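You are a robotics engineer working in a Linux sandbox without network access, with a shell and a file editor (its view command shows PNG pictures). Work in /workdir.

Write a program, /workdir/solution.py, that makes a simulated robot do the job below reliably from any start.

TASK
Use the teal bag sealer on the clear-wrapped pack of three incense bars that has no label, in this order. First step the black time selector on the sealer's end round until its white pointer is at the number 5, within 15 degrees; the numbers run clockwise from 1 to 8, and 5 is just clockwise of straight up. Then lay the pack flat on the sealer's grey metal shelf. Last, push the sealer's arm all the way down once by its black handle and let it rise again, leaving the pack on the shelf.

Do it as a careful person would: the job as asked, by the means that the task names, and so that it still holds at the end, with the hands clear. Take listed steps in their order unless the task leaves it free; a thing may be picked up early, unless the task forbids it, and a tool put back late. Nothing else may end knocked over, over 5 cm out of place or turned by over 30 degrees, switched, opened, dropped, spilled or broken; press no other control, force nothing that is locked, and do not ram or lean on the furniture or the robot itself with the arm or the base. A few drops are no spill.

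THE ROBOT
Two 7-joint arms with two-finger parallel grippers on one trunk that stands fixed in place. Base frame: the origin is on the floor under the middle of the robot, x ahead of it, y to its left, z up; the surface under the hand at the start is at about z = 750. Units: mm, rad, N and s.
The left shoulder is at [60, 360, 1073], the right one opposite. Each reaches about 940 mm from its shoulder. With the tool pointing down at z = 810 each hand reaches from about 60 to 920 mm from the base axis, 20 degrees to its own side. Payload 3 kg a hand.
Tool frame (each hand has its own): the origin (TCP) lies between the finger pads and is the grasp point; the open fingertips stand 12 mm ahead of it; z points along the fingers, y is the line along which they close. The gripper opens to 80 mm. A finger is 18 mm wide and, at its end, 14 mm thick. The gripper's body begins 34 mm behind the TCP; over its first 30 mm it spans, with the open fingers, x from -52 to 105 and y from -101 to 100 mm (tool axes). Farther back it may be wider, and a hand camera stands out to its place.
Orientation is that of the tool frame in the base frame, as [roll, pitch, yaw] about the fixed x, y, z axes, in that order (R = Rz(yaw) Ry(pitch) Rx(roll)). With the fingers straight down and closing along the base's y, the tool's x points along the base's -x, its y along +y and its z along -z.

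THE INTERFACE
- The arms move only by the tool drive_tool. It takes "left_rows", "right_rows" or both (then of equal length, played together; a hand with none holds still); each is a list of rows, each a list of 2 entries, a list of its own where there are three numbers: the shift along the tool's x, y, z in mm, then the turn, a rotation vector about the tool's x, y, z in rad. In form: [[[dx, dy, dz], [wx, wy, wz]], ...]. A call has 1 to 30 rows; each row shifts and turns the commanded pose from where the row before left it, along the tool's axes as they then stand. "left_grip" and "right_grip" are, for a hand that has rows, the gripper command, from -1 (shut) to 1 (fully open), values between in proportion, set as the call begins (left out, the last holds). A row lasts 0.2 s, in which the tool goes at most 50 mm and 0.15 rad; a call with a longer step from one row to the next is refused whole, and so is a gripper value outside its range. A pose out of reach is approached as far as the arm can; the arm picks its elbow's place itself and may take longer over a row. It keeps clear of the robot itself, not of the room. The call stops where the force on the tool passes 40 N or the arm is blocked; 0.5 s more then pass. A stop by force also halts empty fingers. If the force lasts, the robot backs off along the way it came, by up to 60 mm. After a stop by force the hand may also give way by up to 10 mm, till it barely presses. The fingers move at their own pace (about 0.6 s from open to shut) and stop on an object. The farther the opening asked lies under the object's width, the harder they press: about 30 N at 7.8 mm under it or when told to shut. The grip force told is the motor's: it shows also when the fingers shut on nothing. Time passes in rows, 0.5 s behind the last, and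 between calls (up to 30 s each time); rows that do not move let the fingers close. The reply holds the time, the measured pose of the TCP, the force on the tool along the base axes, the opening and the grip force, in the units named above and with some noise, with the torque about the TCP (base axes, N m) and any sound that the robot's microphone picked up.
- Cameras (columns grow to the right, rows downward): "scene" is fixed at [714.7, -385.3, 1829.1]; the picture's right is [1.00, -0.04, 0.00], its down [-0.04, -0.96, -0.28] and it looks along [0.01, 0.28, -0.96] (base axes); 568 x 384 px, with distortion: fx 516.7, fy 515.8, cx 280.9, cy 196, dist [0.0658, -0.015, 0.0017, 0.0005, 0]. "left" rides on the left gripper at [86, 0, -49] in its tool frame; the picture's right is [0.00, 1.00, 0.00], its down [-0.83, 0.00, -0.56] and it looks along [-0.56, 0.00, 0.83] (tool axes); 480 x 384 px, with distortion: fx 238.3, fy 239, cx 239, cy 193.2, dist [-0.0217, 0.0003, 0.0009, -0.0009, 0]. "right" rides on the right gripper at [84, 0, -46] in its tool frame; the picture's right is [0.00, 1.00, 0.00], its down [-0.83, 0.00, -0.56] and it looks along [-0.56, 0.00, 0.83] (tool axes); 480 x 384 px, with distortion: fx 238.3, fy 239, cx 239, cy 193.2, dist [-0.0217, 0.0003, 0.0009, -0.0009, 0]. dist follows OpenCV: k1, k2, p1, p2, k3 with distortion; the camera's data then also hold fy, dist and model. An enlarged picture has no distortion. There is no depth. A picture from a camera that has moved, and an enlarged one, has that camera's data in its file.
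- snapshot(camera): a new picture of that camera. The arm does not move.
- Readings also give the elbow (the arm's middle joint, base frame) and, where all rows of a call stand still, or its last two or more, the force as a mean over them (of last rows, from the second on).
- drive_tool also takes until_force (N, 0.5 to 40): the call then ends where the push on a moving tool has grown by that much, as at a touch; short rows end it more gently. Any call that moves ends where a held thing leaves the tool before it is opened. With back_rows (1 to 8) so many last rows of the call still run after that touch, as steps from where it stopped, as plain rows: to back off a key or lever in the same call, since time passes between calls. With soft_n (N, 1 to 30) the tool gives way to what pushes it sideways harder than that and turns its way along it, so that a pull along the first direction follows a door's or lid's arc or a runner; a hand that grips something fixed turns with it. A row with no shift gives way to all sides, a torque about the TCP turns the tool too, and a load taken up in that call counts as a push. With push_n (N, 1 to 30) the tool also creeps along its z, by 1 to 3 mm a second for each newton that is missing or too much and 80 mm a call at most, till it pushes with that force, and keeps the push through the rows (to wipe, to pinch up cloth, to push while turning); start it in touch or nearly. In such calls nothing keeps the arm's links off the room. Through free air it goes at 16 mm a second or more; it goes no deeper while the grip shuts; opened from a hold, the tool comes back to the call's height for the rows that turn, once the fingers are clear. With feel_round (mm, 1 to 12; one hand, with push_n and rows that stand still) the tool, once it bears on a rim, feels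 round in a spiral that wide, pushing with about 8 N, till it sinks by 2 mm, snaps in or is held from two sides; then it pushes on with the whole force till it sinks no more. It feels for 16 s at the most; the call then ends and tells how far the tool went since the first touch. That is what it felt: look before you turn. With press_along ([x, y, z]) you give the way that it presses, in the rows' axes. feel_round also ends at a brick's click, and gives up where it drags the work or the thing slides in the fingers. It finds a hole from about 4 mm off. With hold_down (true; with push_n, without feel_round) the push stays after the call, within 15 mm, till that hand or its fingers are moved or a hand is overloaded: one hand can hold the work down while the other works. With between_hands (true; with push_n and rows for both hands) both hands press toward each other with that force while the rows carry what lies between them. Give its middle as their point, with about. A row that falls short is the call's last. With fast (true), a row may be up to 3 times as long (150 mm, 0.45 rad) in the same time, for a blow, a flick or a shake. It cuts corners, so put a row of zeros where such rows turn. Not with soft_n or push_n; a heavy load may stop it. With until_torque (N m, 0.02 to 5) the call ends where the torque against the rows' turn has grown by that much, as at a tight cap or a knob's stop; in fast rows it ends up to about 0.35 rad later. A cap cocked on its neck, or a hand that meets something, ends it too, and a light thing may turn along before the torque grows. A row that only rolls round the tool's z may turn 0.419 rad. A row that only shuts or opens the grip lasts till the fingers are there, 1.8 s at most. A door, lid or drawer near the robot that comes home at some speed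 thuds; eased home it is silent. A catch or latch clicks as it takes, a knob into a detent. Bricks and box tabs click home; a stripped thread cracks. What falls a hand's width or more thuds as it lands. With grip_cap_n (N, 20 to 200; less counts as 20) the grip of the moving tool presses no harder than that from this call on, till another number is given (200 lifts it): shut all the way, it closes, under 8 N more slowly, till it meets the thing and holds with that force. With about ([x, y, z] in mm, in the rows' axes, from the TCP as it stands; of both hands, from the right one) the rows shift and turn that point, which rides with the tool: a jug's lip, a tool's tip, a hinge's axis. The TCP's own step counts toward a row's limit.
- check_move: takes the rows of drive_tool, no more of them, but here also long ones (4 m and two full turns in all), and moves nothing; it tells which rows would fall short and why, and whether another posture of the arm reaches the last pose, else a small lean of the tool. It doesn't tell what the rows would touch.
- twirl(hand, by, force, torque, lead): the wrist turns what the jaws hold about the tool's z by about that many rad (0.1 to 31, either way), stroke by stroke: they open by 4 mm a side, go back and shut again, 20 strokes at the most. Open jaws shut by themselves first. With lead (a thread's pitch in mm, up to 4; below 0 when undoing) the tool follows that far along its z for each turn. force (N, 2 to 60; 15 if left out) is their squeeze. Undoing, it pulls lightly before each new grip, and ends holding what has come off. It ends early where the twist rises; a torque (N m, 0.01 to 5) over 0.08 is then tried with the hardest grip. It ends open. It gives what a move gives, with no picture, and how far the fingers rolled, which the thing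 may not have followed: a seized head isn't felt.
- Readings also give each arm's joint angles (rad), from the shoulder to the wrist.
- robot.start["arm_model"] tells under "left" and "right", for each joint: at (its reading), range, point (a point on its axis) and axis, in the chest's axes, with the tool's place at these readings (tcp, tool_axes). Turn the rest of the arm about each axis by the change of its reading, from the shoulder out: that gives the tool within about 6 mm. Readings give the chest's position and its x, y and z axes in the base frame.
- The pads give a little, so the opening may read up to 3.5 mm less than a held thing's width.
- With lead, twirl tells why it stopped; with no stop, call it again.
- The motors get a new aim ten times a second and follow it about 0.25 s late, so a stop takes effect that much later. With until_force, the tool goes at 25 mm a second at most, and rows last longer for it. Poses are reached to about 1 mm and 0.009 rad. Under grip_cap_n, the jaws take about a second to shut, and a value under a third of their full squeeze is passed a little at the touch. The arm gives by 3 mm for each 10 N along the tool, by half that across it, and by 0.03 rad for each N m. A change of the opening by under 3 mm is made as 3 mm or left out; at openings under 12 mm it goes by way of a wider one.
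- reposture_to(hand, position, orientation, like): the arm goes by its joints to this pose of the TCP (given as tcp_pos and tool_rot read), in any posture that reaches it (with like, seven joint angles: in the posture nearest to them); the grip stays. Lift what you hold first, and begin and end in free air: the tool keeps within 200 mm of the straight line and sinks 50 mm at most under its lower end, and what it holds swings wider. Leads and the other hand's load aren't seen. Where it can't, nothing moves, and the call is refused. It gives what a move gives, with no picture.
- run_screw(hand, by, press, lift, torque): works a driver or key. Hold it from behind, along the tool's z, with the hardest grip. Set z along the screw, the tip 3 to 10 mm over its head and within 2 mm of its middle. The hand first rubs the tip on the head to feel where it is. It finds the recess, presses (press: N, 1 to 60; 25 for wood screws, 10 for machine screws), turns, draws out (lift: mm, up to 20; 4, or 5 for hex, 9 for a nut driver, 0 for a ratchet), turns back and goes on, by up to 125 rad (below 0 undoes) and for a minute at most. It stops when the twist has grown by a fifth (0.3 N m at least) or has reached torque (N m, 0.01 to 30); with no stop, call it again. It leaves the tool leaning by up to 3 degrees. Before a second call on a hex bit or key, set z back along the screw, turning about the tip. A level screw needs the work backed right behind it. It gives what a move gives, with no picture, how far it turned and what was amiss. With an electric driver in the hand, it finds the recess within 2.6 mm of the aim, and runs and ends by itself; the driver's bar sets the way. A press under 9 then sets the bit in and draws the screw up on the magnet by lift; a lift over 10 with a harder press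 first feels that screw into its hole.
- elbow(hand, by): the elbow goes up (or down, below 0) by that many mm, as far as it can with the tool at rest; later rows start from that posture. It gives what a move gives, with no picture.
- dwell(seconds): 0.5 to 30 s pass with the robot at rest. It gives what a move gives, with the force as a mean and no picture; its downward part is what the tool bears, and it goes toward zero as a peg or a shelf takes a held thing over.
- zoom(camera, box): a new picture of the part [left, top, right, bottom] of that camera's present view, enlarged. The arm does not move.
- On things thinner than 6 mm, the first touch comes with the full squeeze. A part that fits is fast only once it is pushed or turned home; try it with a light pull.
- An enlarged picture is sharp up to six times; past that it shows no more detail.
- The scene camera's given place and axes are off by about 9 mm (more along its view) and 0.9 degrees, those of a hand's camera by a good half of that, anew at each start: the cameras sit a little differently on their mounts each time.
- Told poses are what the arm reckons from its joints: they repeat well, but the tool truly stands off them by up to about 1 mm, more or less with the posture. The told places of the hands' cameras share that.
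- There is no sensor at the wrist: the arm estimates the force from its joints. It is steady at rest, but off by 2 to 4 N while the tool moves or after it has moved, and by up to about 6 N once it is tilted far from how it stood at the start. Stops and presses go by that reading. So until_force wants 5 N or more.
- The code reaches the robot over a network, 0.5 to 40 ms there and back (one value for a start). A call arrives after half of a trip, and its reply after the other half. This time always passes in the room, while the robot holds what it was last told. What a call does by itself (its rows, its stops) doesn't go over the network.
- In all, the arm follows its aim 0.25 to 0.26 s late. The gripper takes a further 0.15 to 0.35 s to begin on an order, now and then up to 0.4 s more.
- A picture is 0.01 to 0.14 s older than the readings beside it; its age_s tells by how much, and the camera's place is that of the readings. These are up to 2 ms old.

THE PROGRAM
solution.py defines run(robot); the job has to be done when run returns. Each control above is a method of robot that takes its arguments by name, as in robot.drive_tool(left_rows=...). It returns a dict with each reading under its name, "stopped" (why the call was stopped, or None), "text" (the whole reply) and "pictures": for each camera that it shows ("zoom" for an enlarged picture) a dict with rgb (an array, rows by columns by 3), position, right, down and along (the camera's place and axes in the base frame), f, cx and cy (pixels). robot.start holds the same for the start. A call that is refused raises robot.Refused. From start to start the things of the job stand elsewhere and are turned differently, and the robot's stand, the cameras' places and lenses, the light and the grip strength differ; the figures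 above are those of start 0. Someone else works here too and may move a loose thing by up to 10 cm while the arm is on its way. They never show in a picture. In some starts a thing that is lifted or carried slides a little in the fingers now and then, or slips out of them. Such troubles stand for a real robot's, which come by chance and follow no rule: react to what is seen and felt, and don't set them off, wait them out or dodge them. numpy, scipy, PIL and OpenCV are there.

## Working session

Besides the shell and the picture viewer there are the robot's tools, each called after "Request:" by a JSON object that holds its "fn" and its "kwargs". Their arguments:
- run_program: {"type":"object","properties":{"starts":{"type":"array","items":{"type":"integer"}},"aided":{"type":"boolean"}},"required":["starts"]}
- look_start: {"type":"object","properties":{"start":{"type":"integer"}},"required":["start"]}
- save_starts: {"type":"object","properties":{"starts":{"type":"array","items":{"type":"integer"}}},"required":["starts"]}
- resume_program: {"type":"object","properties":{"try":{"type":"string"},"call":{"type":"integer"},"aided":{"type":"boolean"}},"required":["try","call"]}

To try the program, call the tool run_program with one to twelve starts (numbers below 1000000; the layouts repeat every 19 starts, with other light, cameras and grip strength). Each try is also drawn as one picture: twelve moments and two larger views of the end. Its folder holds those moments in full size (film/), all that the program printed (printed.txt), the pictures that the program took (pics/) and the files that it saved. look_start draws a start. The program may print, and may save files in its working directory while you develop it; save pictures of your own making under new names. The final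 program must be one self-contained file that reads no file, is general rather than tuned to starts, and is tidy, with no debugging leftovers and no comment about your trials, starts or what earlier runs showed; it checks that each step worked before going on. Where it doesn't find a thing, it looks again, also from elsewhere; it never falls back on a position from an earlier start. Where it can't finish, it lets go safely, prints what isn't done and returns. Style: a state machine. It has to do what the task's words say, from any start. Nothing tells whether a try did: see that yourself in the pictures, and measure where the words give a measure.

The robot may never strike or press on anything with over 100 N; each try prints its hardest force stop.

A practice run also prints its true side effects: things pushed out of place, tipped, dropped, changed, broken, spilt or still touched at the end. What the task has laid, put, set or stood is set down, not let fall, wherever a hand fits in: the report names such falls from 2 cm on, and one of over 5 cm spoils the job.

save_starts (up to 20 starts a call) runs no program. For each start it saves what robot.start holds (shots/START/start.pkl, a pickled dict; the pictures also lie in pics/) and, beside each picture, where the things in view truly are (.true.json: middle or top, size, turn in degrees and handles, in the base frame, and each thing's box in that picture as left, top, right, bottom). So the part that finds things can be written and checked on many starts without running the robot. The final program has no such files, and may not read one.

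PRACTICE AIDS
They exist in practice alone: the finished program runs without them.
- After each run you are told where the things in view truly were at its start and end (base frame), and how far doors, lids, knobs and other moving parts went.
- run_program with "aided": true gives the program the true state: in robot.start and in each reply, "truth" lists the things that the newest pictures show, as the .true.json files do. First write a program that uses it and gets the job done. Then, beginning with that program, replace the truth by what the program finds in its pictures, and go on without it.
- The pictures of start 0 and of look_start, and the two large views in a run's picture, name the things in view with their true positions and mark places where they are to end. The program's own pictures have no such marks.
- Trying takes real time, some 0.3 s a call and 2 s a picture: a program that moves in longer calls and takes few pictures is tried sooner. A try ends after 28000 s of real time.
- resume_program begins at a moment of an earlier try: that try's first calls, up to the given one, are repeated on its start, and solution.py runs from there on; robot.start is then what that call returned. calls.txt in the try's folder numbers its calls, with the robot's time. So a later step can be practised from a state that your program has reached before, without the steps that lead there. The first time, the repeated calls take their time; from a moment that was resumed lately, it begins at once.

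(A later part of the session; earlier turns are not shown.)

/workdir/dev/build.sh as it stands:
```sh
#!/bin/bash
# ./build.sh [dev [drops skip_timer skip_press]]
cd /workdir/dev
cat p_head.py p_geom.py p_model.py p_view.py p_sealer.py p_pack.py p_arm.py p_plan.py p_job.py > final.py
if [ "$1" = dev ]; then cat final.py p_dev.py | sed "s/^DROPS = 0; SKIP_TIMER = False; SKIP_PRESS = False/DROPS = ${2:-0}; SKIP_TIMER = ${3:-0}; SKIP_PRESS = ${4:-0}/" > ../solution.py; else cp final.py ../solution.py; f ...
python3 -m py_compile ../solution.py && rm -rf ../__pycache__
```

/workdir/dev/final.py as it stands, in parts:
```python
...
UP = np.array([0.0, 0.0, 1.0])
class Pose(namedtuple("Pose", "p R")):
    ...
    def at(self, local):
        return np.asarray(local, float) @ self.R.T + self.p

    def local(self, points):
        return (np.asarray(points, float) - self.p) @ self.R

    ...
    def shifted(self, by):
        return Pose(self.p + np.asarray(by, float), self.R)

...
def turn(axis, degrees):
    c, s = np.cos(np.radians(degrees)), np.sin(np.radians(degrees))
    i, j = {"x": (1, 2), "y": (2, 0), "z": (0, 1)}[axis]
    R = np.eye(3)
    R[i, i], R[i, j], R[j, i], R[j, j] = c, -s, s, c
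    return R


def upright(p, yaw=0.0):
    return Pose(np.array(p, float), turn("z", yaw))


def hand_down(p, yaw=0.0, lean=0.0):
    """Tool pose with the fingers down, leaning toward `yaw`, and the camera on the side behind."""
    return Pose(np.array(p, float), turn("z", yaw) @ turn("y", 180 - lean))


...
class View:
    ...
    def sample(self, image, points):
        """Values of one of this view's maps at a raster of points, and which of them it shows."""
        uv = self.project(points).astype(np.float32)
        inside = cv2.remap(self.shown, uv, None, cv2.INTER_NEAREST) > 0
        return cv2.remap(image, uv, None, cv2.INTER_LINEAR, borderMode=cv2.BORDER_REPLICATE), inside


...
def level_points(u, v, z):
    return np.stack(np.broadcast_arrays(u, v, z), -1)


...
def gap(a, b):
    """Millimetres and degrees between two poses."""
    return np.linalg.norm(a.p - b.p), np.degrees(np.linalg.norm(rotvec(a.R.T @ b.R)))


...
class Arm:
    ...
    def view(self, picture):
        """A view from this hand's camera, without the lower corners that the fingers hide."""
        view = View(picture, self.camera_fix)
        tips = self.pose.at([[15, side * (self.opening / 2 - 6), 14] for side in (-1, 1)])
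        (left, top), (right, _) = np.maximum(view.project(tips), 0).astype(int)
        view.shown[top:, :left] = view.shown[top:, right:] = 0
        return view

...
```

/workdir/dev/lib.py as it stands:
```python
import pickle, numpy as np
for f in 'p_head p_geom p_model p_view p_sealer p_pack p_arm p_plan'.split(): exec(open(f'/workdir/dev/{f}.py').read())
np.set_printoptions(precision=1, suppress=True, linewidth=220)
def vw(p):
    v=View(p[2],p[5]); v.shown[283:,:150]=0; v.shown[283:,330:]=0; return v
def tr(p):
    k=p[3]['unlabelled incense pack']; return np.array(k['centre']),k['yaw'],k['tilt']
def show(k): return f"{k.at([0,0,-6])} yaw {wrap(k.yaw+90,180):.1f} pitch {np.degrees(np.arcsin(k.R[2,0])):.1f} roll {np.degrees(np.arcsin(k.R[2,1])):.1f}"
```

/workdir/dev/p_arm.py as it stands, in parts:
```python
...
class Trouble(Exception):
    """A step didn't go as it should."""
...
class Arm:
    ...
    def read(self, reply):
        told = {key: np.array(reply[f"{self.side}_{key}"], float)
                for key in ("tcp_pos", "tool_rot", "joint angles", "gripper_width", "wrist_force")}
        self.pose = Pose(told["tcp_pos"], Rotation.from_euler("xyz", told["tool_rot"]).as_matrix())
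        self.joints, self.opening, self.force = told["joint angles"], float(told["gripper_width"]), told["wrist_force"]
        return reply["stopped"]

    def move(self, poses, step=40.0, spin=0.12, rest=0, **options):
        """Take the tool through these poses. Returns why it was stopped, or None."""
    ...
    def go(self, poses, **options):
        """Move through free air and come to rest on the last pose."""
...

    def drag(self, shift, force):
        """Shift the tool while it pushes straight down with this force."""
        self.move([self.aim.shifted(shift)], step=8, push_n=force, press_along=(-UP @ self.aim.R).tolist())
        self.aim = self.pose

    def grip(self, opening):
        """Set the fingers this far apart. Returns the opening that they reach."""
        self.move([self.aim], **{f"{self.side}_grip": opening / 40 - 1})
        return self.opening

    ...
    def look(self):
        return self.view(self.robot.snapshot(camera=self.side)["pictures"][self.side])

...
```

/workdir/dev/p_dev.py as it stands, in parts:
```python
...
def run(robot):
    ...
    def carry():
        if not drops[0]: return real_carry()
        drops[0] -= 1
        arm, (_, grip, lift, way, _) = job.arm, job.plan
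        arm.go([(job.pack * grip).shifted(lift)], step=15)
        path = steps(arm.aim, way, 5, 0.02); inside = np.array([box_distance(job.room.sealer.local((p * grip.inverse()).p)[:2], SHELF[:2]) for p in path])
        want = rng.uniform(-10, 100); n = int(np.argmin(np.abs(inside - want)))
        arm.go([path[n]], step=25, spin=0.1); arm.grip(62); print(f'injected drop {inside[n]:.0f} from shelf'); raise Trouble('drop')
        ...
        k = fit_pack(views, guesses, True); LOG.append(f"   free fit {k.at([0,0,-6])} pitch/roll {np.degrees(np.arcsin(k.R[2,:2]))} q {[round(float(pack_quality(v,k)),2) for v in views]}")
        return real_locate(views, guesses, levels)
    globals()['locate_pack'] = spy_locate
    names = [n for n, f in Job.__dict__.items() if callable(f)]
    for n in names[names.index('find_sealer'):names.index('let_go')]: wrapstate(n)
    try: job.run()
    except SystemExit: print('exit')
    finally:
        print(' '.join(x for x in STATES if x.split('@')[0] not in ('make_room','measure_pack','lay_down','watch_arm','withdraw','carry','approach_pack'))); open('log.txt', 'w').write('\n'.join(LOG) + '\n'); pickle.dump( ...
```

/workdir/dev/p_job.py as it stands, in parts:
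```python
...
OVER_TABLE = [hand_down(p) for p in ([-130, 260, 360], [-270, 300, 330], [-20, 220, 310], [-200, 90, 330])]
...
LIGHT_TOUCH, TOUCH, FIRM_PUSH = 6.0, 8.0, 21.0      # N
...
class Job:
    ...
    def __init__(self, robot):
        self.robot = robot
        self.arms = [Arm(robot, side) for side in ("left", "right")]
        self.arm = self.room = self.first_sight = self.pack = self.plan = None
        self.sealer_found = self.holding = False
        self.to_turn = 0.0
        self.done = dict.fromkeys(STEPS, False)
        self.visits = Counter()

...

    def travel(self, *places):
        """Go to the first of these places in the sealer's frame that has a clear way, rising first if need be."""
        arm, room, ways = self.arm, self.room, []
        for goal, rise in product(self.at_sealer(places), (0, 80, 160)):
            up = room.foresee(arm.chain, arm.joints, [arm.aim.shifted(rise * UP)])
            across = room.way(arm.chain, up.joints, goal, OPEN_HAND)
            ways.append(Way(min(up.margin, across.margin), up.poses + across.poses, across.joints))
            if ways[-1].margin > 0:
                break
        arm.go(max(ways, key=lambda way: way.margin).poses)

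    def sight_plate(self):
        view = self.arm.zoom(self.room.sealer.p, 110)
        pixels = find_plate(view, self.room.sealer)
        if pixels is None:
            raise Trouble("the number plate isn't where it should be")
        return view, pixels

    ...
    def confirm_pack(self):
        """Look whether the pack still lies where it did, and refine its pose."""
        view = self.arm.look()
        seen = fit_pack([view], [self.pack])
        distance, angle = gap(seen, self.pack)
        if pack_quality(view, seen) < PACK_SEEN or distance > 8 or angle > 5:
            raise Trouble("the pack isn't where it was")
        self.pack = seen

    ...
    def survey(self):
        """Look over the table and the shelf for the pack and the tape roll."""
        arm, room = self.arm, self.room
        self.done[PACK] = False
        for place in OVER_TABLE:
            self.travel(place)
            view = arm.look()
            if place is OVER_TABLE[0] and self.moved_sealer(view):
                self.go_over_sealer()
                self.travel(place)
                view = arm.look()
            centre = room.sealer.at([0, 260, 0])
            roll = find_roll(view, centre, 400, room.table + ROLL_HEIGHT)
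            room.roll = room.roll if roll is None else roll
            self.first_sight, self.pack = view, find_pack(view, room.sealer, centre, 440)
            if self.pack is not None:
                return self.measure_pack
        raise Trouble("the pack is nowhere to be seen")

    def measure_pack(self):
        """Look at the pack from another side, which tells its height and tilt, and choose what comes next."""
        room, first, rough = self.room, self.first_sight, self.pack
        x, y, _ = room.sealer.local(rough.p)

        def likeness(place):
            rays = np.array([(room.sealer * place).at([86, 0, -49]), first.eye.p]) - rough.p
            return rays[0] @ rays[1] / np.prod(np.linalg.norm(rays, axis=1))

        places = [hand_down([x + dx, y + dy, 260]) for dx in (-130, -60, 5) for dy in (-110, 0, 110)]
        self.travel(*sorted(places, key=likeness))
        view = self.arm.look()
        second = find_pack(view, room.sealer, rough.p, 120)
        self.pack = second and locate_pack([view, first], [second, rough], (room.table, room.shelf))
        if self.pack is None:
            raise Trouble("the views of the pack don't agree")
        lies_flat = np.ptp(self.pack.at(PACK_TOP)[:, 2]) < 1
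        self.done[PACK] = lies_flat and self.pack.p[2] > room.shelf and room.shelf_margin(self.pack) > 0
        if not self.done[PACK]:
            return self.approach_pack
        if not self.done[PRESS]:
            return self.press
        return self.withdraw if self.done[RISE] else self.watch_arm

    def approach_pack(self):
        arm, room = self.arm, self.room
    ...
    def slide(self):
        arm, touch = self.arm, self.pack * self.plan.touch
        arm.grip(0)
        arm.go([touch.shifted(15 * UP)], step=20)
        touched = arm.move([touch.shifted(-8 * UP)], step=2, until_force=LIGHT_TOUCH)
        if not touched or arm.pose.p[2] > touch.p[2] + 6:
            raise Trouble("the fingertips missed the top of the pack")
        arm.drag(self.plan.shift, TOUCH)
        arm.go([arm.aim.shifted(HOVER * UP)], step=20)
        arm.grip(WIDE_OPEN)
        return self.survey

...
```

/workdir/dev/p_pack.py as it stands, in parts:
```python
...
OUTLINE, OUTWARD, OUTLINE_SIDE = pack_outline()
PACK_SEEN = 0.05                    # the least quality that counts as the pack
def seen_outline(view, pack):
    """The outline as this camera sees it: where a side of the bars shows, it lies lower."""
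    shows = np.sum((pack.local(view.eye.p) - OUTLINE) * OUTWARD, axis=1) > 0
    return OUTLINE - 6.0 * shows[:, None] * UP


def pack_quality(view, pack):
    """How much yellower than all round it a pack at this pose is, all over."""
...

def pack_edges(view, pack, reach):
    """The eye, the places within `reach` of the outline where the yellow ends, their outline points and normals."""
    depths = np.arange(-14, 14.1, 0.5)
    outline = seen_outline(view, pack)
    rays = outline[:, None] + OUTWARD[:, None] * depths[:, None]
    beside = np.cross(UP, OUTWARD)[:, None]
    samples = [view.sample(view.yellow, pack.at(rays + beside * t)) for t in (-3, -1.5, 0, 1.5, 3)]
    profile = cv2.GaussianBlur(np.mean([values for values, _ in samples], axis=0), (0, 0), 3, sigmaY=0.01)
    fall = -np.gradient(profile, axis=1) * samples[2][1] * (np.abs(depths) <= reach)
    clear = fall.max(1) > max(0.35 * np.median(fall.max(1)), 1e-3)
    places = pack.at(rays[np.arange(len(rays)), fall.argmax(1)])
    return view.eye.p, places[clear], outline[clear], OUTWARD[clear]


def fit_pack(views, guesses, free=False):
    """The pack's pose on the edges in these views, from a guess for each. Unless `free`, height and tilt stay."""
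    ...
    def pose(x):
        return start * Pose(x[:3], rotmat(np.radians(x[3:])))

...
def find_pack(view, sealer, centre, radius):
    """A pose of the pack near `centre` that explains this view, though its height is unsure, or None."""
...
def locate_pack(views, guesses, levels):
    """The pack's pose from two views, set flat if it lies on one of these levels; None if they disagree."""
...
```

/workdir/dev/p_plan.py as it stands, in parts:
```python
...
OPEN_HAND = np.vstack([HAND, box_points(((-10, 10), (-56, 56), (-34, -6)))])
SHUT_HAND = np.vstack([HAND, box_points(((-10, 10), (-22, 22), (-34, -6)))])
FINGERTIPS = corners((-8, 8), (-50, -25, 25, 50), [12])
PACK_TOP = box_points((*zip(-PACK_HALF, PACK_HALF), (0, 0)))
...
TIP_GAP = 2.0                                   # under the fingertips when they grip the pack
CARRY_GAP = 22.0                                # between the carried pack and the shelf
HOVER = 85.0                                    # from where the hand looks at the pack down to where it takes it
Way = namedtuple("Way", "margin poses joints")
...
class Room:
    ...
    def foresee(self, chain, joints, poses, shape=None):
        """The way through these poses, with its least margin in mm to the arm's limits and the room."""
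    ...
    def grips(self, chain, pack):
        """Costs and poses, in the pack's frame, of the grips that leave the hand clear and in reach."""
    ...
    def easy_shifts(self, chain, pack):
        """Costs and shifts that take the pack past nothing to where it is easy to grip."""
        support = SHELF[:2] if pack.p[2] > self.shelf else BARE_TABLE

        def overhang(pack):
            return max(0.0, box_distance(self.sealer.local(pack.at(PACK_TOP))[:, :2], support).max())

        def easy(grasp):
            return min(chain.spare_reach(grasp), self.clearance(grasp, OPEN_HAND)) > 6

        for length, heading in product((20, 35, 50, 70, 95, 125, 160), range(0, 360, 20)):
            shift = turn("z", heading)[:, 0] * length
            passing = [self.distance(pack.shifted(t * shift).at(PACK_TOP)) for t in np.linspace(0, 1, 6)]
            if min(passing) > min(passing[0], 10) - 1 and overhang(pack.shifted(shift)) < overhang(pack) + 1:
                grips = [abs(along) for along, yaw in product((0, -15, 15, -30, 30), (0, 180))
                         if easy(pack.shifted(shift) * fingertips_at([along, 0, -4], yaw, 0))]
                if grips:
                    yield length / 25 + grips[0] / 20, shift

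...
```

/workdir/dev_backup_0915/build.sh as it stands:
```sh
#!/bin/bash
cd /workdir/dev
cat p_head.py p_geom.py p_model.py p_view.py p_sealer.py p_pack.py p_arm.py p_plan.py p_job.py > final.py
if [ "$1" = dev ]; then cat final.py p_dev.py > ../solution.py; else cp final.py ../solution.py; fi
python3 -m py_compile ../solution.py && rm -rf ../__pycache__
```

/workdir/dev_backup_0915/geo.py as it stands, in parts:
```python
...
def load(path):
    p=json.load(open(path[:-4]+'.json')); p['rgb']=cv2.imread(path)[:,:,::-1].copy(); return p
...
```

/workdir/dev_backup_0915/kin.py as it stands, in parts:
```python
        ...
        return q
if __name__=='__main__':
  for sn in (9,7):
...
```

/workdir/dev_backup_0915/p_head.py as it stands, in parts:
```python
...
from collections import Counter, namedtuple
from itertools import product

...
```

```bash
cd /workdir/runs; awk '/^  (9[6-9]|10[0-9]|11[0-9]|12[0-2]) /||/pack \[|plan|free fit/' 012_start13/log.txt | awk '/^  96 /{f=1} /^  122 /{exit} f' | cut -c1-215; cd ../dev; cat > t15.py <<'E'
from lib import *
import sys
def mont(items,cols=3):
    ims=[]
    for run,n in items:
        p={p[0]:p for p in pickle.load(open(f'../runs/{run}/pics.pkl','rb'))}[n]
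        im=p[2]['rgb'].copy(); cv2.putText(im,f'{run} {n} {p[1]}',(4,14),0,0.5,(255,255,0),1); ims.append(im)
    while len(ims)%cols: ims.append(0*ims[0])
    cv2.imwrite('m.png',np.vstack([np.hstack(ims[i:i+cols]) for i in range(0,len(ims),cols)])[:,:,::-1])
if __name__=='__main__':
    mont([(a.split(':')[0],int(n)) for a in sys.argv[1:] for n in a.split(':')[1].split(',')])
E
grep snapshot ../runs/012_start12/log.txt | awk '{printf "%s ",$1}'; python3 t15.py 012_start13:25,75,103 012_start12:23,69,71
```

```text
  96 t=183.5 r n=1 {'right_grip': 1.0} p=[737.3, -61.4, 834.3] F=[0.2, -0.8, 0.8] w=80.1 q=[-0.16, 1.13, 0.88, 1.28, -0.89, 1.13, -0.46] el=[ 375. -346. 1160.]  
   pack [689.1  18.5 762.9] 93.7 pitch/roll [-0. -0.] local [-10.3 377.7 -21. ] true [723.0, -57.0, 756.0] -50.0 tilt 0
  97 t=187.0 r n=14 {} p=[567.7, -99.4, 1142.9] F=[-0.5, -0.1, 0.8] w=80.1 q=[-0.85, 0.12, 1.38, 1.85, -0.13, 1.26, 0.57] el=[ 156. -347. 1385.]  
  98 t=188.1 r n=3 {} p=[569.7, -99.2, 1143.5] F=[-1.0, 0.3, 0.3] w=80.1 q=[-0.82, 0.15, 1.36, 1.83, -0.16, 1.28, 0.58] el=[ 163. -352. 1383.]  
  99 snapshot right
   pack [716.1 -56.3 775.8] 38.4 pitch/roll [-4.1  2.9] local [ 16.5 302.9  -8.1] true [723.0, -57.0, 756.0] -50.0 tilt 0
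  100 t=193.1 r n=9 {} p=[655.1, 54.2, 1043.5] F=[-0.1, -0.8, 0.5] w=80.1 q=[0.02, 0.81, 0.93, 1.24, -0.63, 1.39, 0.9] el=[ 321. -289. 1256.]  
  101 snapshot right
   free fit [722.5 -54.7 756.8] pitch/roll [-1.8  0.9] q [0.15, 0.22]
   pack [722.  -55.  762.9] 40.0 pitch/roll [-0.  0.] local [ 22.5 304.2 -21. ] true [723.0, -57.0, 756.0] -50.0 tilt 0
  102 t=196.9 r n=8 {} p=[721.4, -54.7, 859.6] F=[-0.4, -0.6, -0.4] w=80.1 q=[-0.07, 0.96, 0.7, 1.38, -0.66, 1.04, 1.37] el=[ 357. -328. 1204.]  
  103 snapshot right
   pack [722.2 -55.3 762.9] 40.2 pitch/roll [-0.  0.] local [ 22.7 303.9 -21. ] true [723.0, -57.0, 756.0] -50.0 tilt 0
   plan [1, array([-0.,  0., 12.]), array([ 8.7, 49.2,  0. ])]
  104 t=198.5 r n=1 {'right_grip': -1.0} p=[721.3, -54.5, 859.5] F=[-0.3, -0.5, -0.4] w=0.0 q=[-0.07, 0.96, 0.7, 1.38, -0.66, 1.04, 1.37] el=[ 357. -328. 1204.]  
  105 t=200.2 r n=6 {} p=[722.2, -54.6, 789.7] F=[-0.5, 0.3, 0.9] w=0.0 q=[-0.04, 1.08, 0.66, 1.35, -0.72, 0.96, 1.39] el=[ 371. -322. 1166.]  
  106 t=202.9 r n=12 {'until_force': 6.0} p=[722.3, -54.4, 774.5] F=[-0.5, 0.1, 0.6] w=0.0 q=[-0.03, 1.1, 0.64, 1.33, -0.72, 0.94, 1.39] el=[ 373. -319. 1157.] stopped in row 10 (right hand): TOUCH 
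  107 t=203.8 r n=7 {'push_n': 8.0, 'press_along': [1.3552527156068805e-20, -0.00040734639894142617, 0.9999999170344522]} p=[731.4, -45.7, 785.9] F=[0.0, -0.2, -0.7] w=0.0 q=[-0.02, 1.1, 0.64, 1.3, -0.72, 0.94, 1.38
  108 t=205.8 r n=7 {} p=[731.3, -45.1, 872.7] F=[0.6, -1.2, 0.2] w=0.0 q=[-0.04, 0.95, 0.69, 1.35, -0.64, 1.03, 1.36] el=[ 356. -321. 1205.]  
  109 t=206.9 r n=3 {} p=[731.5, -46.4, 870.9] F=[0.9, 0.5, 0.8] w=0.0 q=[-0.05, 0.95, 0.69, 1.35, -0.64, 1.03, 1.36] el=[ 357. -322. 1204.]  
  110 t=208.8 r n=1 {'right_grip': 1.0} p=[731.5, -46.4, 871.0] F=[0.8, 0.5, 0.7] w=80.1 q=[-0.05, 0.95, 0.69, 1.35, -0.64, 1.03, 1.36] el=[ 357. -322. 1204.]  
   pack [722.2 -55.3 762.9] 40.2 pitch/roll [-0.  0.] local [ 22.7 303.9 -21. ] true [726.0, -57.0, 756.0] -50.0 tilt 0
  111 t=211.8 r n=12 {} p=[570.0, -99.9, 1144.1] F=[0.0, -0.6, 0.9] w=80.1 q=[-0.83, 0.16, 1.37, 1.83, -0.16, 1.28, 0.59] el=[ 164. -354. 1383.]  
  112 snapshot right
   pack [713.2 -57.3 787.2] 38.5 pitch/roll [-6.5  1.3] local [ 13.6 301.8   3.3] true [726.0, -57.0, 756.0] -50.0 tilt 0
  113 t=218.2 r n=9 {} p=[718.2, 52.3, 1043.3] F=[0.0, -0.5, 0.4] w=80.1 q=[0.24, 1.02, 0.81, 0.74, -0.67, 1.56, 0.75] el=[ 337. -231. 1189.]  
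  114 snapshot right
   free fit [725.2 -55.8 756.2] pitch/roll [ 0.  -0.5] q [0.13, 0.22]
   pack [724.9 -55.7 762.9] 40.2 pitch/roll [-0.  0.] local [ 25.4 303.4 -21. ] true [726.0, -57.0, 756.0] -50.0 tilt 0
  115 t=222.2 r n=8 {} p=[725.3, -56.9, 859.3] F=[-0.1, -0.9, 0.7] w=80.1 q=[-0.09, 0.98, 0.74, 1.36, -0.7, 1.06, 1.38] el=[ 360. -332. 1198.]  
  116 snapshot right
   pack [725.  -55.2 762.9] 40.2 pitch/roll [-0.  0.] local [ 25.5 304.  -21. ] true [726.0, -57.0, 756.0] -50.0 tilt 0
   plan [1, array([-0.,  0., 12.]), array([ 8.7, 49.2,  0. ])]
  117 t=223.8 r n=1 {'right_grip': -1.0} p=[725.3, -56.7, 859.2] F=[-0.2, -0.9, 0.9] w=0.0 q=[-0.09, 0.98, 0.74, 1.36, -0.7, 1.06, 1.38] el=[ 360. -332. 1198.]  
  118 t=225.6 r n=6 {} p=[724.6, -56.2, 789.0] F=[-0.8, -1.4, 1.0] w=0.0 q=[-0.05, 1.09, 0.67, 1.33, -0.73, 0.97, 1.39] el=[ 372. -323. 1163.]  
  119 t=228.2 r n=12 {'until_force': 6.0} p=[725.0, -55.5, 774.3] F=[0.0, -0.8, 0.4] w=0.0 q=[-0.03, 1.11, 0.65, 1.32, -0.73, 0.96, 1.39] el=[ 374. -320. 1154.] stopped in row 10 (right hand): TOUCH 
  120 t=230.1 r n=7 {'push_n': 8.0, 'press_along': [0.0, 0.0015926529164868284, 0.9999987317275396]} p=[734.4, -7.6, 774.1] F=[-0.6, -3.0, 7.4] w=0.0 q=[0.1, 1.2, 0.64, 1.11, -0.7, 1.03, 1.39] el=[ 373. -281. 1124.]
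  121 t=232.0 r n=7 {} p=[733.2, -6.9, 855.3] F=[0.0, -0.9, 0.6] w=0.0 q=[0.07, 1.06, 0.66, 1.17, -0.64, 1.12, 1.38] el=[ 363. -287. 1171.]  
3 16 18 20 23 27 29 31 34 48 50 52 55 69 71 74 76 79 81 84 86 89 91 94 96 99 101 104 106 109 111 114 116 119 121 124 126 129 131 134 136 139 141 144 146 149 151 
```

```bash
cd /workdir/dev; grep -B12 "== recover" ../runs/012_start13/log.txt | grep -E "snapshot|pack \[" | cut -c1-170 | head -24; python3 - <<'E'
import pickle
for r in ('012_start13','012_start8','012_start12'):
    print(r,[p[0] for p in pickle.load(open(f'../runs/{r}/pics.pkl','rb')) if p[1]=='pick'])
E
```

```text
  22 snapshot right
   pack [654.5  27.2 762.9] 94.4 pitch/roll [-0. -0.] local [-44.9 386.4 -21. ] true [655.0, 26.0, 756.0] 4.0 tilt 0
  25 snapshot right
   pack [654.5  27.2 762.9] 94.4 pitch/roll [-0. -0.] local [-44.9 386.4 -21. ] true [655.0, 26.0, 756.0] 4.0 tilt 0
  33 snapshot right
   pack [654.8  27.4 762.9] 94.4 pitch/roll [-0. -0.] local [-44.5 386.6 -21. ] true [655.0, 26.0, 756.0] 4.0 tilt 0
  36 snapshot right
   pack [654.8  27.4 762.9] 94.4 pitch/roll [-0. -0.] local [-44.5 386.6 -21. ] true [655.0, 26.0, 756.0] 4.0 tilt 0
  44 snapshot right
   pack [654.8  27.  762.9] 94.4 pitch/roll [-0. -0.] local [-44.6 386.3 -21. ] true [655.0, 26.0, 756.0] 4.0 tilt 0
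  47 snapshot right
   pack [654.8  27.  762.9] 94.4 pitch/roll [-0. -0.] local [-44.6 386.3 -21. ] true [655.0, 26.0, 756.0] 4.0 tilt 0
  58 snapshot right
   pack [654.9  25.  762.9] 94.5 pitch/roll [-0.  0.] local [-44.5 384.3 -21. ] true [655.0, 26.0, 756.0] 4.0 tilt 0
   pack [654.9  25.  762.9] 94.5 pitch/roll [-0.  0.] local [-44.5 384.3 -21. ] true [660.0, 12.0, 756.0] 4.0 tilt 0
  72 snapshot right
   pack [658.8  12.7 762.9] 94.0 pitch/roll [-0. -0.] local [-40.6 372.  -21. ] true [660.0, 12.0, 756.0] 4.0 tilt 0
  75 snapshot right
   pack [658.8  12.7 762.9] 94.0 pitch/roll [-0. -0.] local [-40.6 372.  -21. ] true [690.0, 18.0, 756.0] 3.0 tilt 0
  86 snapshot right
   pack [689.1  18.5 762.9] 93.7 pitch/roll [-0. -0.] local [-10.3 377.7 -21. ] true [689.0, 18.0, 756.0] 3.0 tilt 0
   pack [689.1  18.5 762.9] 93.7 pitch/roll [-0. -0.] local [-10.3 377.7 -21. ] true [725.0, -59.0, 756.0] -49.0 tilt 0
012_start13 [25, 36, 47, 58, 75, 86, 133]
012_start8 [24, 45, 78, 89]
012_start12 [23, 34, 55]
```

```bash
cd /workdir/dev; python3 t15.py 012_start13:25,58,75 012_start12:23,69,71; grep -A4 -E "^  (23) snap" ../runs/012_start12/log.txt | grep "pack \[" | cut -c1-170;  grep -A4 -E "^  (78) snap" ../runs/012_start8/log.txt | grep "pack \[" | cut -c1-170; grep -A4 -E "^  (69|71) snap" ../runs/012_start12/log.txt | grep -E "pack \[|free" | cut -c1-170
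```

```text
   pack [596.5   9.7 763.3] 177.1 pitch/roll [ 0. -0.] local [-50.3 320.5 -21. ] true [617.0, 33.0, 756.0] -93.0 tilt 0
   pack [579.2  60.4 762.7] 28.0 pitch/roll [-0.  0.] local [ 32.8 370.8 -21. ] true [580.0, 65.0, 756.0] -62.0 tilt 0
   pack [675.5 -48.8 780.5] 3.4 pitch/roll [-4.3 -1.3] local [ 28.4 261.6  -3.8] true [685.0, -50.0, 756.0] -87.0 tilt 0
```

View /workdir/dev/m.png

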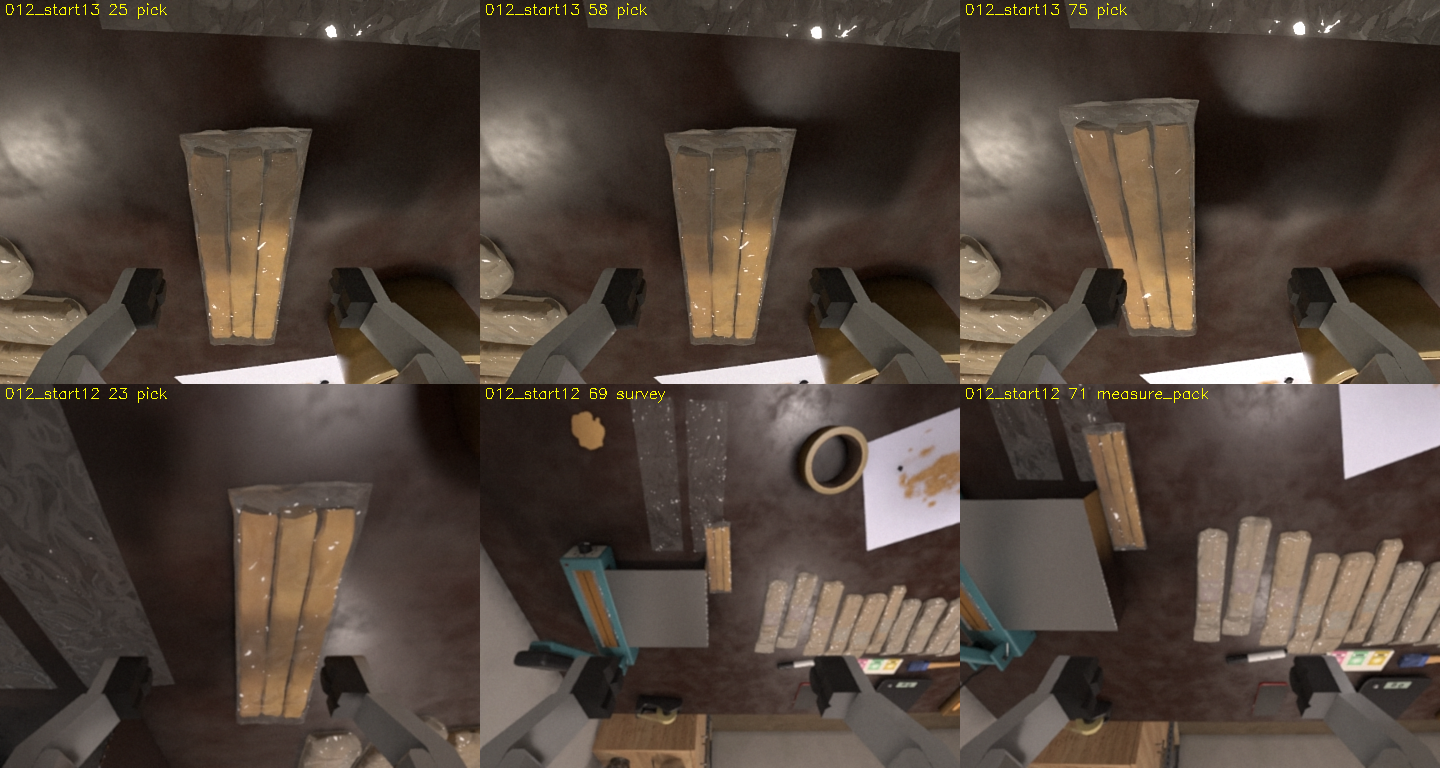

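```bash
cd /workdir/dev; cat > t16.py <<'E'
from lib import *
import glob
def parts(view,pack,img):
    u, v = np.meshgrid(np.linspace(-70, 70, 57), (-14.0, 0.0, 14.0))
    bars, inside = view.sample(img, pack.at(level_points(u, v, -1.0)))
    cells = cv2.medianBlur(bars, 3)[inside]
    ring = seen_outline(view, pack)[:, None] + OUTWARD[:, None] * np.arange(6, 12)[:, None]
    around, shown = view.sample(img, pack.at(ring))
    sides = [np.median(around[on]) for on in (shown & (OUTLINE_SIDE == s)[:, None] for s in range(4)) if on.any()]
    return np.percentile(cells,[8,30,50,90]),np.array(sides)
np.set_printoptions(precision=2)
for run,ns in (('012_start13',(22,25,58,86,133)),('012_start12',(69,71,34,55)),('012_start8',(24,45,78,89))):
    P={p[0]:p for p in pickle.load(open(f'../runs/{run}/pics.pkl','rb'))}
    for n in ns:
        p=P[n];v=vw(p);c,yaw,_=tr(p);k=fit_pack([v],[upright(c+[0,0,7],yaw+90)])
        l=np.log(v.rgb+10)
        print(run,n,'q %.2f'%pack_quality(v,k),*parts(v,k,v.yellow),'|',*parts(v,k,(l@np.float32([.5,.5,-1]))),np.array(gap(k,upright(c+[0,0,7],yaw+90))))
E
python3 t16.py
```

```text
012_start13 22 q 0.14 [0.32 0.39 0.4  0.42] [0.16 0.18 0.15 0.12] | [0.42 0.49 0.5  0.52] [0.21 0.28 0.24 0.16] [1.48 0.42]
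012_start13 25 q 0.05 [0.22 0.31 0.38 0.41] [0.14 0.16 0.17 0.13] | [0.3  0.41 0.49 0.52] [0.28 0.22 0.27 0.2 ] [0.7  0.57]
012_start13 58 q 0.05 [0.22 0.3  0.37 0.41] [0.14 0.16 0.17 0.13] | [0.31 0.41 0.47 0.53] [0.29 0.23 0.27 0.19] [1.2  0.39]
012_start13 86 q 0.07 [0.22 0.24 0.32 0.41] [0.11 0.15 0.16 0.14] | [0.31 0.34 0.41 0.51] [0.17 0.22 0.27 0.22] [1.05 0.64]
012_start13 133 q 0.12 [0.29 0.34 0.37 0.4 ] [0.12 0.17 0.1  0.15] | [0.39 0.45 0.48 0.51] [0.18 0.23 0.14 0.24] [0.55 0.05]
012_start12 69 q 0.16 [0.29 0.32 0.33 0.36] [0.09 0.1  0.09 0.12] | [0.38 0.42 0.43 0.46] [0.12 0.16 0.15 0.19] [0.53 0.78]
012_start12 71 q -0.02 [0.24 0.28 0.31 0.35] [0.08 0.09 0.26 0.14] | [0.33 0.38 0.42 0.45] [0.12 0.16 0.45 0.24] [0.91 0.62]
012_start12 34 q 0.13 [0.24 0.26 0.32 0.35] [0.07 0.11 0.11 0.08] | [0.35 0.38 0.43 0.47] [0.1  0.16 0.24 0.12] [1.18 0.4 ]
012_start12 55 q 0.13 [0.24 0.28 0.32 0.36] [0.11 0.1  0.1  0.08] | [0.33 0.39 0.44 0.48] [0.16 0.15 0.19 0.11] [0.6  0.68]
012_start8 24 q 0.05 [0.1  0.11 0.17 0.27] [-0.   -0.01  0.04  0.04] | [0.13 0.15 0.22 0.33] [-0.   -0.01  0.08  0.07] [2.83 0.5 ]
012_start8 45 q 0.07 [0.13 0.14 0.16 0.21] [0.01 0.02 0.06] | [0.18 0.19 0.21 0.27] [0.01 0.03 0.11] [8.4  0.17]
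012_start8 78 q 0.04 [0.13 0.16 0.19 0.27] [0.08 0.1  0.01 0.04] | [0.18 0.21 0.24 0.33] [0.16 0.14 0.02 0.06] [6.31 0.15]
012_start8 89 q 0.04 [0.13 0.16 0.19 0.27] [0.07 0.09 0.01 0.04] | [0.18 0.21 0.24 0.33] [0.16 0.14 0.02 0.06] [6.19 0.06]
```

```bash
cd /workdir/dev; python3 t15.py 012_start8:24,45,78 012_start8:58,60,62; grep -E "pack \[|plan|free" ../runs/012_start8/log.txt | awk '!s[$0]++' | cut -c1-170 | sed -n 1,30p
```

```text
   pack [532.9  63.2 769.2] 93.8 pitch/roll [-5.6 -4.6] local [-13.4 373.9 -14.5] true [538.0, 66.0, 756.0] 6.0 tilt 0
   free fit [539.4  65.1 751.2] pitch/roll [-1.3 -9. ] q [0.13, 0.21]
   pack [538.   65.2 762.7] 96.3 pitch/roll [ 0. -0.] local [ -8.4 375.8 -21. ] true [538.0, 66.0, 756.0] 6.0 tilt 0
   pack [538.4  69.1 762.7] 96.5 pitch/roll [-0. -0.] local [ -7.9 379.7 -21. ] true [538.0, 66.0, 756.0] 6.0 tilt 0
   plan [6, array([ 0., -0.,  2.]), array([ 0.,  0., 84.]), 6, array([ 682.7, -172.8,  824.7])]
   pack [538.6  68.4 762.7] 96.4 pitch/roll [-0. -0.] local [ -7.7 379.  -21. ] true [537.0, 67.0, 756.0] 6.0 tilt 0
   pack [538.6  68.4 762.7] 96.4 pitch/roll [-0. -0.] local [ -7.7 379.  -21. ] true [563.0, 18.0, 756.0] -56.0 tilt 0
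   pack [558.8  12.4 772.8] 33.5 pitch/roll [-4.1  1.7] local [ 12.2 322.9 -10.9] true [563.0, 18.0, 756.0] -56.0 tilt 0
   free fit [564.   14.1 753.8] pitch/roll [-1.   1.3] q [0.1, 0.22]
   pack [562.7  14.3 762.7] 34.3 pitch/roll [-0.  0.] local [ 16.  324.7 -21. ] true [563.0, 18.0, 756.0] -56.0 tilt 0
   pack [561.4  12.1 762.7] 34.2 pitch/roll [-0.  0.] local [ 14.8 322.6 -21. ] true [563.0, 18.0, 756.0] -56.0 tilt 0
   plan [1, array([45.,  0.,  2.]), array([ 0.,  0., 84.]), 1, array([ 682.7, -172.8,  824.7])]
   pack [559.2  10.8 762.7] 34.2 pitch/roll [-0.  0.] local [ 12.5 321.3 -21. ] true [563.0, 18.0, 756.0] -56.0 tilt 0
   pack [559.2  10.8 762.7] 34.2 pitch/roll [-0.  0.] local [ 12.5 321.3 -21. ] true [595.0, -30.0, 756.0] -61.0 tilt 0
   pack [592.3 -34.2 767.1] 28.7 pitch/roll [-3.1 -2.6] local [ 45.4 276.1 -16.6] true [595.0, -30.0, 756.0] -61.0 tilt 0
   free fit [595.7 -34.1 754.3] pitch/roll [-1.4  1.7] q [0.09, 0.2]
   pack [594.4 -33.9 762.7] 29.5 pitch/roll [-0.  0.] local [ 47.5 276.4 -21. ] true [595.0, -30.0, 756.0] -61.0 tilt 0
   pack [597.5 -33.9 762.7] 29.4 pitch/roll [-0. -0.] local [ 50.6 276.3 -21. ] true [595.0, -30.0, 756.0] -61.0 tilt 0
   plan [1, array([-2.7, -5.1, 13.5]), array([-16.5,  93.6,   0. ])]
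   pack [597.5 -33.9 762.7] 29.4 pitch/roll [-0. -0.] local [ 50.6 276.3 -21. ] true [580.0, 65.0, 756.0] -62.0 tilt 0
   pack [578.2  59.1 765.4] 27.8 pitch/roll [-2.4 -1.6] local [ 31.8 369.5 -18.3] true [580.0, 65.0, 756.0] -62.0 tilt 0
   free fit [581.5  61.1 752.3] pitch/roll [-1.1  2.4] q [0.11, 0.24]
   pack [579.5  61.  762.7] 27.9 pitch/roll [-0.  0.] local [ 33.1 371.4 -21. ] true [580.0, 65.0, 756.0] -62.0 tilt 0
   pack [579.2  60.4 762.7] 28.0 pitch/roll [-0.  0.] local [ 32.8 370.8 -21. ] true [580.0, 65.0, 756.0] -62.0 tilt 0
   plan [1, array([-0.,  0.,  2.]), array([ 0.,  0., 84.]), 1, array([ 682.7, -172.8,  824.7])]
   pack [577.7  58.5 767.1] 27.7 pitch/roll [-3.   1.9] local [ 31.3 368.9 -16.6] true [580.0, 65.0, 756.0] -62.0 tilt 0
   free fit [581.4  60.6 752.2] pitch/roll [-1.1  2.2] q [0.1, 0.25]
   pack [579.4  60.6 762.7] 27.9 pitch/roll [-0.  0.] local [ 33.  370.9 -21. ] true [580.0, 65.0, 756.0] -62.0 tilt 0
   pack [578.8  60.2 762.7] 27.9 pitch/roll [-0.  0.] local [ 32.5 370.5 -21. ] true [580.0, 65.0, 756.0] -62.0 tilt 0
   pack [577.6  59.4 762.7] 28.1 pitch/roll [-0.  0.] local [ 31.2 369.8 -21. ] true [580.0, 65.0, 756.0] -62.0 tilt 0
```

View /workdir/dev/m.png

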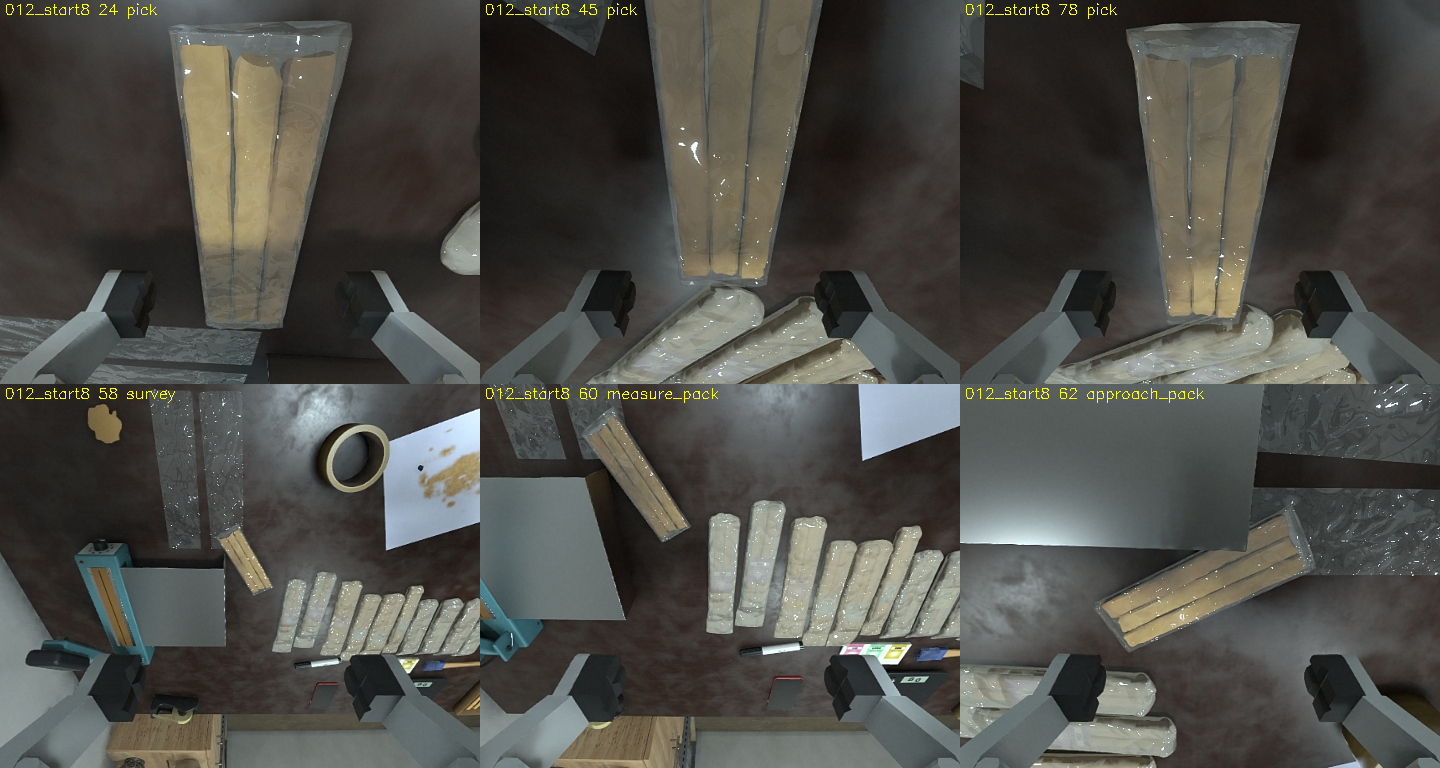

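```bash
cd /workdir/dev; cat > t17.py <<'E'
from lib import *
import glob
def contrast(view, pack, wb):
    outline = seen_outline(view, pack)
    cue = view.yellow + wb * view.bright
    (inner, a), (outer, b) = (view.sample(cue, pack.at(outline[:, None] + OUTWARD[:, None] * d[:, None])) for d in (-np.arange(4, 10), np.arange(6, 12)))
    rise, shown = inner.mean(1) - outer.mean(1), (a & b).all(1)
    sides = sorted(np.median(rise[on]) for on in (shown & (OUTLINE_SIDE == s) for s in range(4)) if on.any())
    return sides[1] if len(sides) > 2 else 0
rng=np.random.default_rng(0)
pos=[];neg=[]
for f in sorted(glob.glob('../runs/01[12]_*/pics.pkl')+glob.glob('../runs/009_*/pics.pkl')):
    for p in pickle.load(open(f,'rb')):
        if p[1] not in('pick','approach_pack'): continue
        c,yaw,tilt=tr(p)
        if tilt>3: continue
        v=vw(p);T=upright(c+[0,0,7],yaw+90);k=fit_pack([v],[T])
        pos.append([contrast(v,k,w) for w in (0,.05,.1,.2)]+[pack_quality(v,k),f[8:-9],p[0]])
        for _ in range(12):
            a=rng.uniform(0,360);r=rng.uniform(12,100);E=T*upright(turn('z',a)[:,0]*r,rng.normal(0,8));k=fit_pack([v],[E]);d,an=gap(k,E)
            if d<8 and an<5 and (abs(T.local(k.p)[1])>8 or abs(T.local(k.p)[0])>25): neg.append([contrast(v,k,w) for w in (0,.05,.1,.2)]+[pack_quality(v,k),f[8:-9],p[0],T.local(k.p)])
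np.set_printoptions(precision=3)
A=np.array([x[:5] for x in pos],float);B=np.array([x[:5] for x in neg],float);print(len(A),len(B))
print(np.sort(A,0)[:4]);print(np.sort(B,0)[-6:]);print([x[5:] for x in sorted(neg,key=lambda x:-x[2])[:6]],[x[5:] for x in sorted(pos,key=lambda x:x[2])[:4]])
E
python3 t17.py
```

```text
74 179
[[0.051 0.09  0.147 0.217 0.038]
 [0.052 0.092 0.148 0.223 0.042]
 [0.113 0.137 0.161 0.229 0.05 ]
 [0.119 0.147 0.172 0.246 0.052]]
[[0.206 0.243 0.271 0.341 0.   ]
 [0.209 0.254 0.277 0.345 0.   ]
 [0.211 0.257 0.29  0.357 0.   ]
 [0.212 0.264 0.3   0.358 0.   ]
 [0.246 0.272 0.301 0.373 0.   ]
 [0.255 0.278 0.317 0.387 0.   ]]
[['012_start10', 20, array([26.209, -1.309,  0.   ])], ['009_start9', 54, array([-42.626,  -0.492,   0.   ])], ['011_start9', 70, array([-78.803,  -0.478,   0.   ])], ['012_start13', 130, array([-47.105,   0.474,  -0.   ])], ['009_start5', 46, array([75.706, -0.076,  0.   ])], ['011_start2', 51, array([-29.498,   0.384,  -0.   ])]] [['012_start8', 89], ['012_start8', 78], ['012_start11', 43], ['012_start11', 62]]
```

```bash
cd /workdir/dev; python3 - <<'E'
s=open('p_pack.py').read()
a=s.index('def pack_edges(')
s=s[:a]+'''def outline_shows(view, pack):
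    """Whether the bars stand out along this outline, on all sides but one. Holds in the hand's shadow too."""
    cue, outline = view.yellow + 0.1 * view.bright, seen_outline(view, pack)[:, None]
    inner, inner_shown = view.sample(cue, pack.at(outline - OUTWARD[:, None] * np.arange(4, 10)[:, None]))
    outer, outer_shown = view.sample(cue, pack.at(outline + OUTWARD[:, None] * np.arange(6, 12)[:, None]))
    rise, shown = (inner - outer).mean(1), (inner_shown & outer_shown).all(1)
    sides = [np.median(rise[on]) > 0.075 for on in (shown & (OUTLINE_SIDE == s) for s in range(4)) if on.any()]
    return len(sides) > 2 and sum(sides) >= len(sides) - 1


'''+s[a:]
open('p_pack.py','w').write(s)

s=open('p_job.py').read()
s=s.replace("if pack_quality(view, seen) < PACK_SEEN or distance > 8 or angle > 5:","if distance > 10 or angle > 5 or not outline_shows(view, seen):")
a=s.index('    def travel('); b=s.index('    def sight_plate(')
s=s[:a]+'''    def route(self, place):
        """The way to a place in the sealer's frame, rising first where that keeps the arm clearer."""
        arm, room, ways = self.arm, self.room, []
        for rise in (0, 80, 160):
            up = room.foresee(arm.chain, arm.joints, [arm.aim.shifted(rise * UP)])
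            across = room.way(arm.chain, up.joints, room.sealer * place, OPEN_HAND)
            ways.append(Way(min(up.margin, across.margin), up.poses + across.poses, across.joints))
            if ways[-1].margin > 0:
                break
        return max(ways, key=lambda way: way.margin)

    def travel(self, place):
        self.arm.go(self.route(place).poses)

'''+s[b:]
a=s.index('    def measure_pack('); b=s.index('        lies_flat =')
s=s[:a]+'''    def measure_pack(self):
        """Look at the pack from another side, which tells its height and tilt."""
        room, first, rough = self.room, self.first_sight, self.pack
        x, y, _ = room.sealer.local(rough.p)

        def likeness(place):
            rays = np.array([(room.sealer * place).at(CAMERA), first.eye.p]) - rough.p
            return rays[0] @ rays[1] / np.prod(np.linalg.norm(rays, axis=1))

        places = [hand_down([x + dx, y + dy, 260]) for dx in (-130, -60, 5) for dy in (-110, 0, 110)]
        clear_ways = (way for way in map(self.route, sorted(places, key=likeness)) if way.margin > 0)
        for way in islice(clear_ways, 4):
            self.arm.go(way.poses)
            view = self.arm.look()
            second = find_pack(view, room.sealer, rough.p, 150)
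            if second is not None:
                self.pack = locate_pack([view, first], [second, rough], (room.table, room.shelf))
                if self.pack is None:
                    raise Trouble("the views of the pack don't agree")
                return self.choose
        raise Trouble("the pack isn't seen again")

    def choose(self):
        room = self.room
'''+s[b:]
s=s.replace('''        for place in OVER_TABLE:
            self.travel(place)
            view = arm.look()
            if place is OVER_TABLE[0] and''','''        first = self.lost_sights % len(OVER_TABLE)
        for place in OVER_TABLE[first:] + OVER_TABLE[:first]:
            self.travel(place)
            view = arm.look()
            if place is OVER_TABLE[0] and''')
s=s.replace('''        room, first, rough = self.room, self.first_sight, self.pack
        x, y''','''        room, first, rough = self.room, self.first_sight, self.pack
        self.lost_sights += 1
        x, y''')
s=s.replace('''                return self.choose
''','''                self.lost_sights = 0
                return self.choose
''')
s=s.replace("        self.to_turn = 0.0\n","        self.to_turn, self.lost_sights = 0.0, 0\n")
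s=s.replace('''        arm.drag(self.plan.shift, TOUCH)
''','''        pressed = arm.pose.shifted(-2.5 * UP)
        arm.move([pressed], rest=1)
        arm.move([pressed.shifted(self.plan.shift)], step=5, until_force=2 * TOUCH)
''')
open('p_job.py','w').write(s)
s=open('p_arm.py').read()
a=s.index('    def drag('); b=s.index('    def grip(')
s=s[:a]+s[b:]
open('p_arm.py','w').write(s)
s=open('p_plan.py').read()
s=s.replace("FINGERTIPS =","CAMERA = (86, 0, -49)\nFINGERTIPS =")
s=s.replace('''            if min(passing) > min(passing[0], 10) - 1 and overhang(pack.shifted(shift)) < overhang(pack) + 1:
''','''            left_over = overhang(pack.shifted(shift))
            if min(passing) > min(passing[0], 10) - 1 and left_over < overhang(pack) + 1:
''')
s=s.replace("yield length / 25 + grips[0] / 20, shift","yield length / 25 + grips[0] / 20 + left_over / 8, shift")
open('p_plan.py','w').write(s)
s=open('p_head.py').read()
s=s.replace("from itertools import product","from itertools import islice, product")
open('p_head.py','w').write(s)
s=open('p_dev.py').read()
s=s.replace("('make_room','measure_pack',","('make_room','choose','measure_pack',")
open('p_dev.py','w').write(s)
E
sed -i 's/^        pos.append(.*/        pos.append(outline_shows(v,k))/; s/neg.append(.*/neg.append((outline_shows(v,k),abs(T.local(k.p)[1])>8))/; /^A=np/d; /^print(np.sort/d; s/if d<8 and an<5/if d<10 and an<5/' t17.py; echo 'print(sum(pos),len(pos),Counter(neg))' >> t17.py; python3 t17.py
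```

```text
74 74 Counter({(np.False_, np.True_): 211, (np.False_, np.False_): 21, (np.True_, np.False_): 18})
```

```bash
cd /workdir/dev; sed -i 's/^CARRY_GAP = 22.0 /CARRY_GAP = 18.0 /' p_plan.py; sed -i 's/want = rng.uniform(-10, 100)/want = rng.uniform(-25, 45)/' p_dev.py; ./build.sh dev 2 1 1
```

```text
(no output)
```

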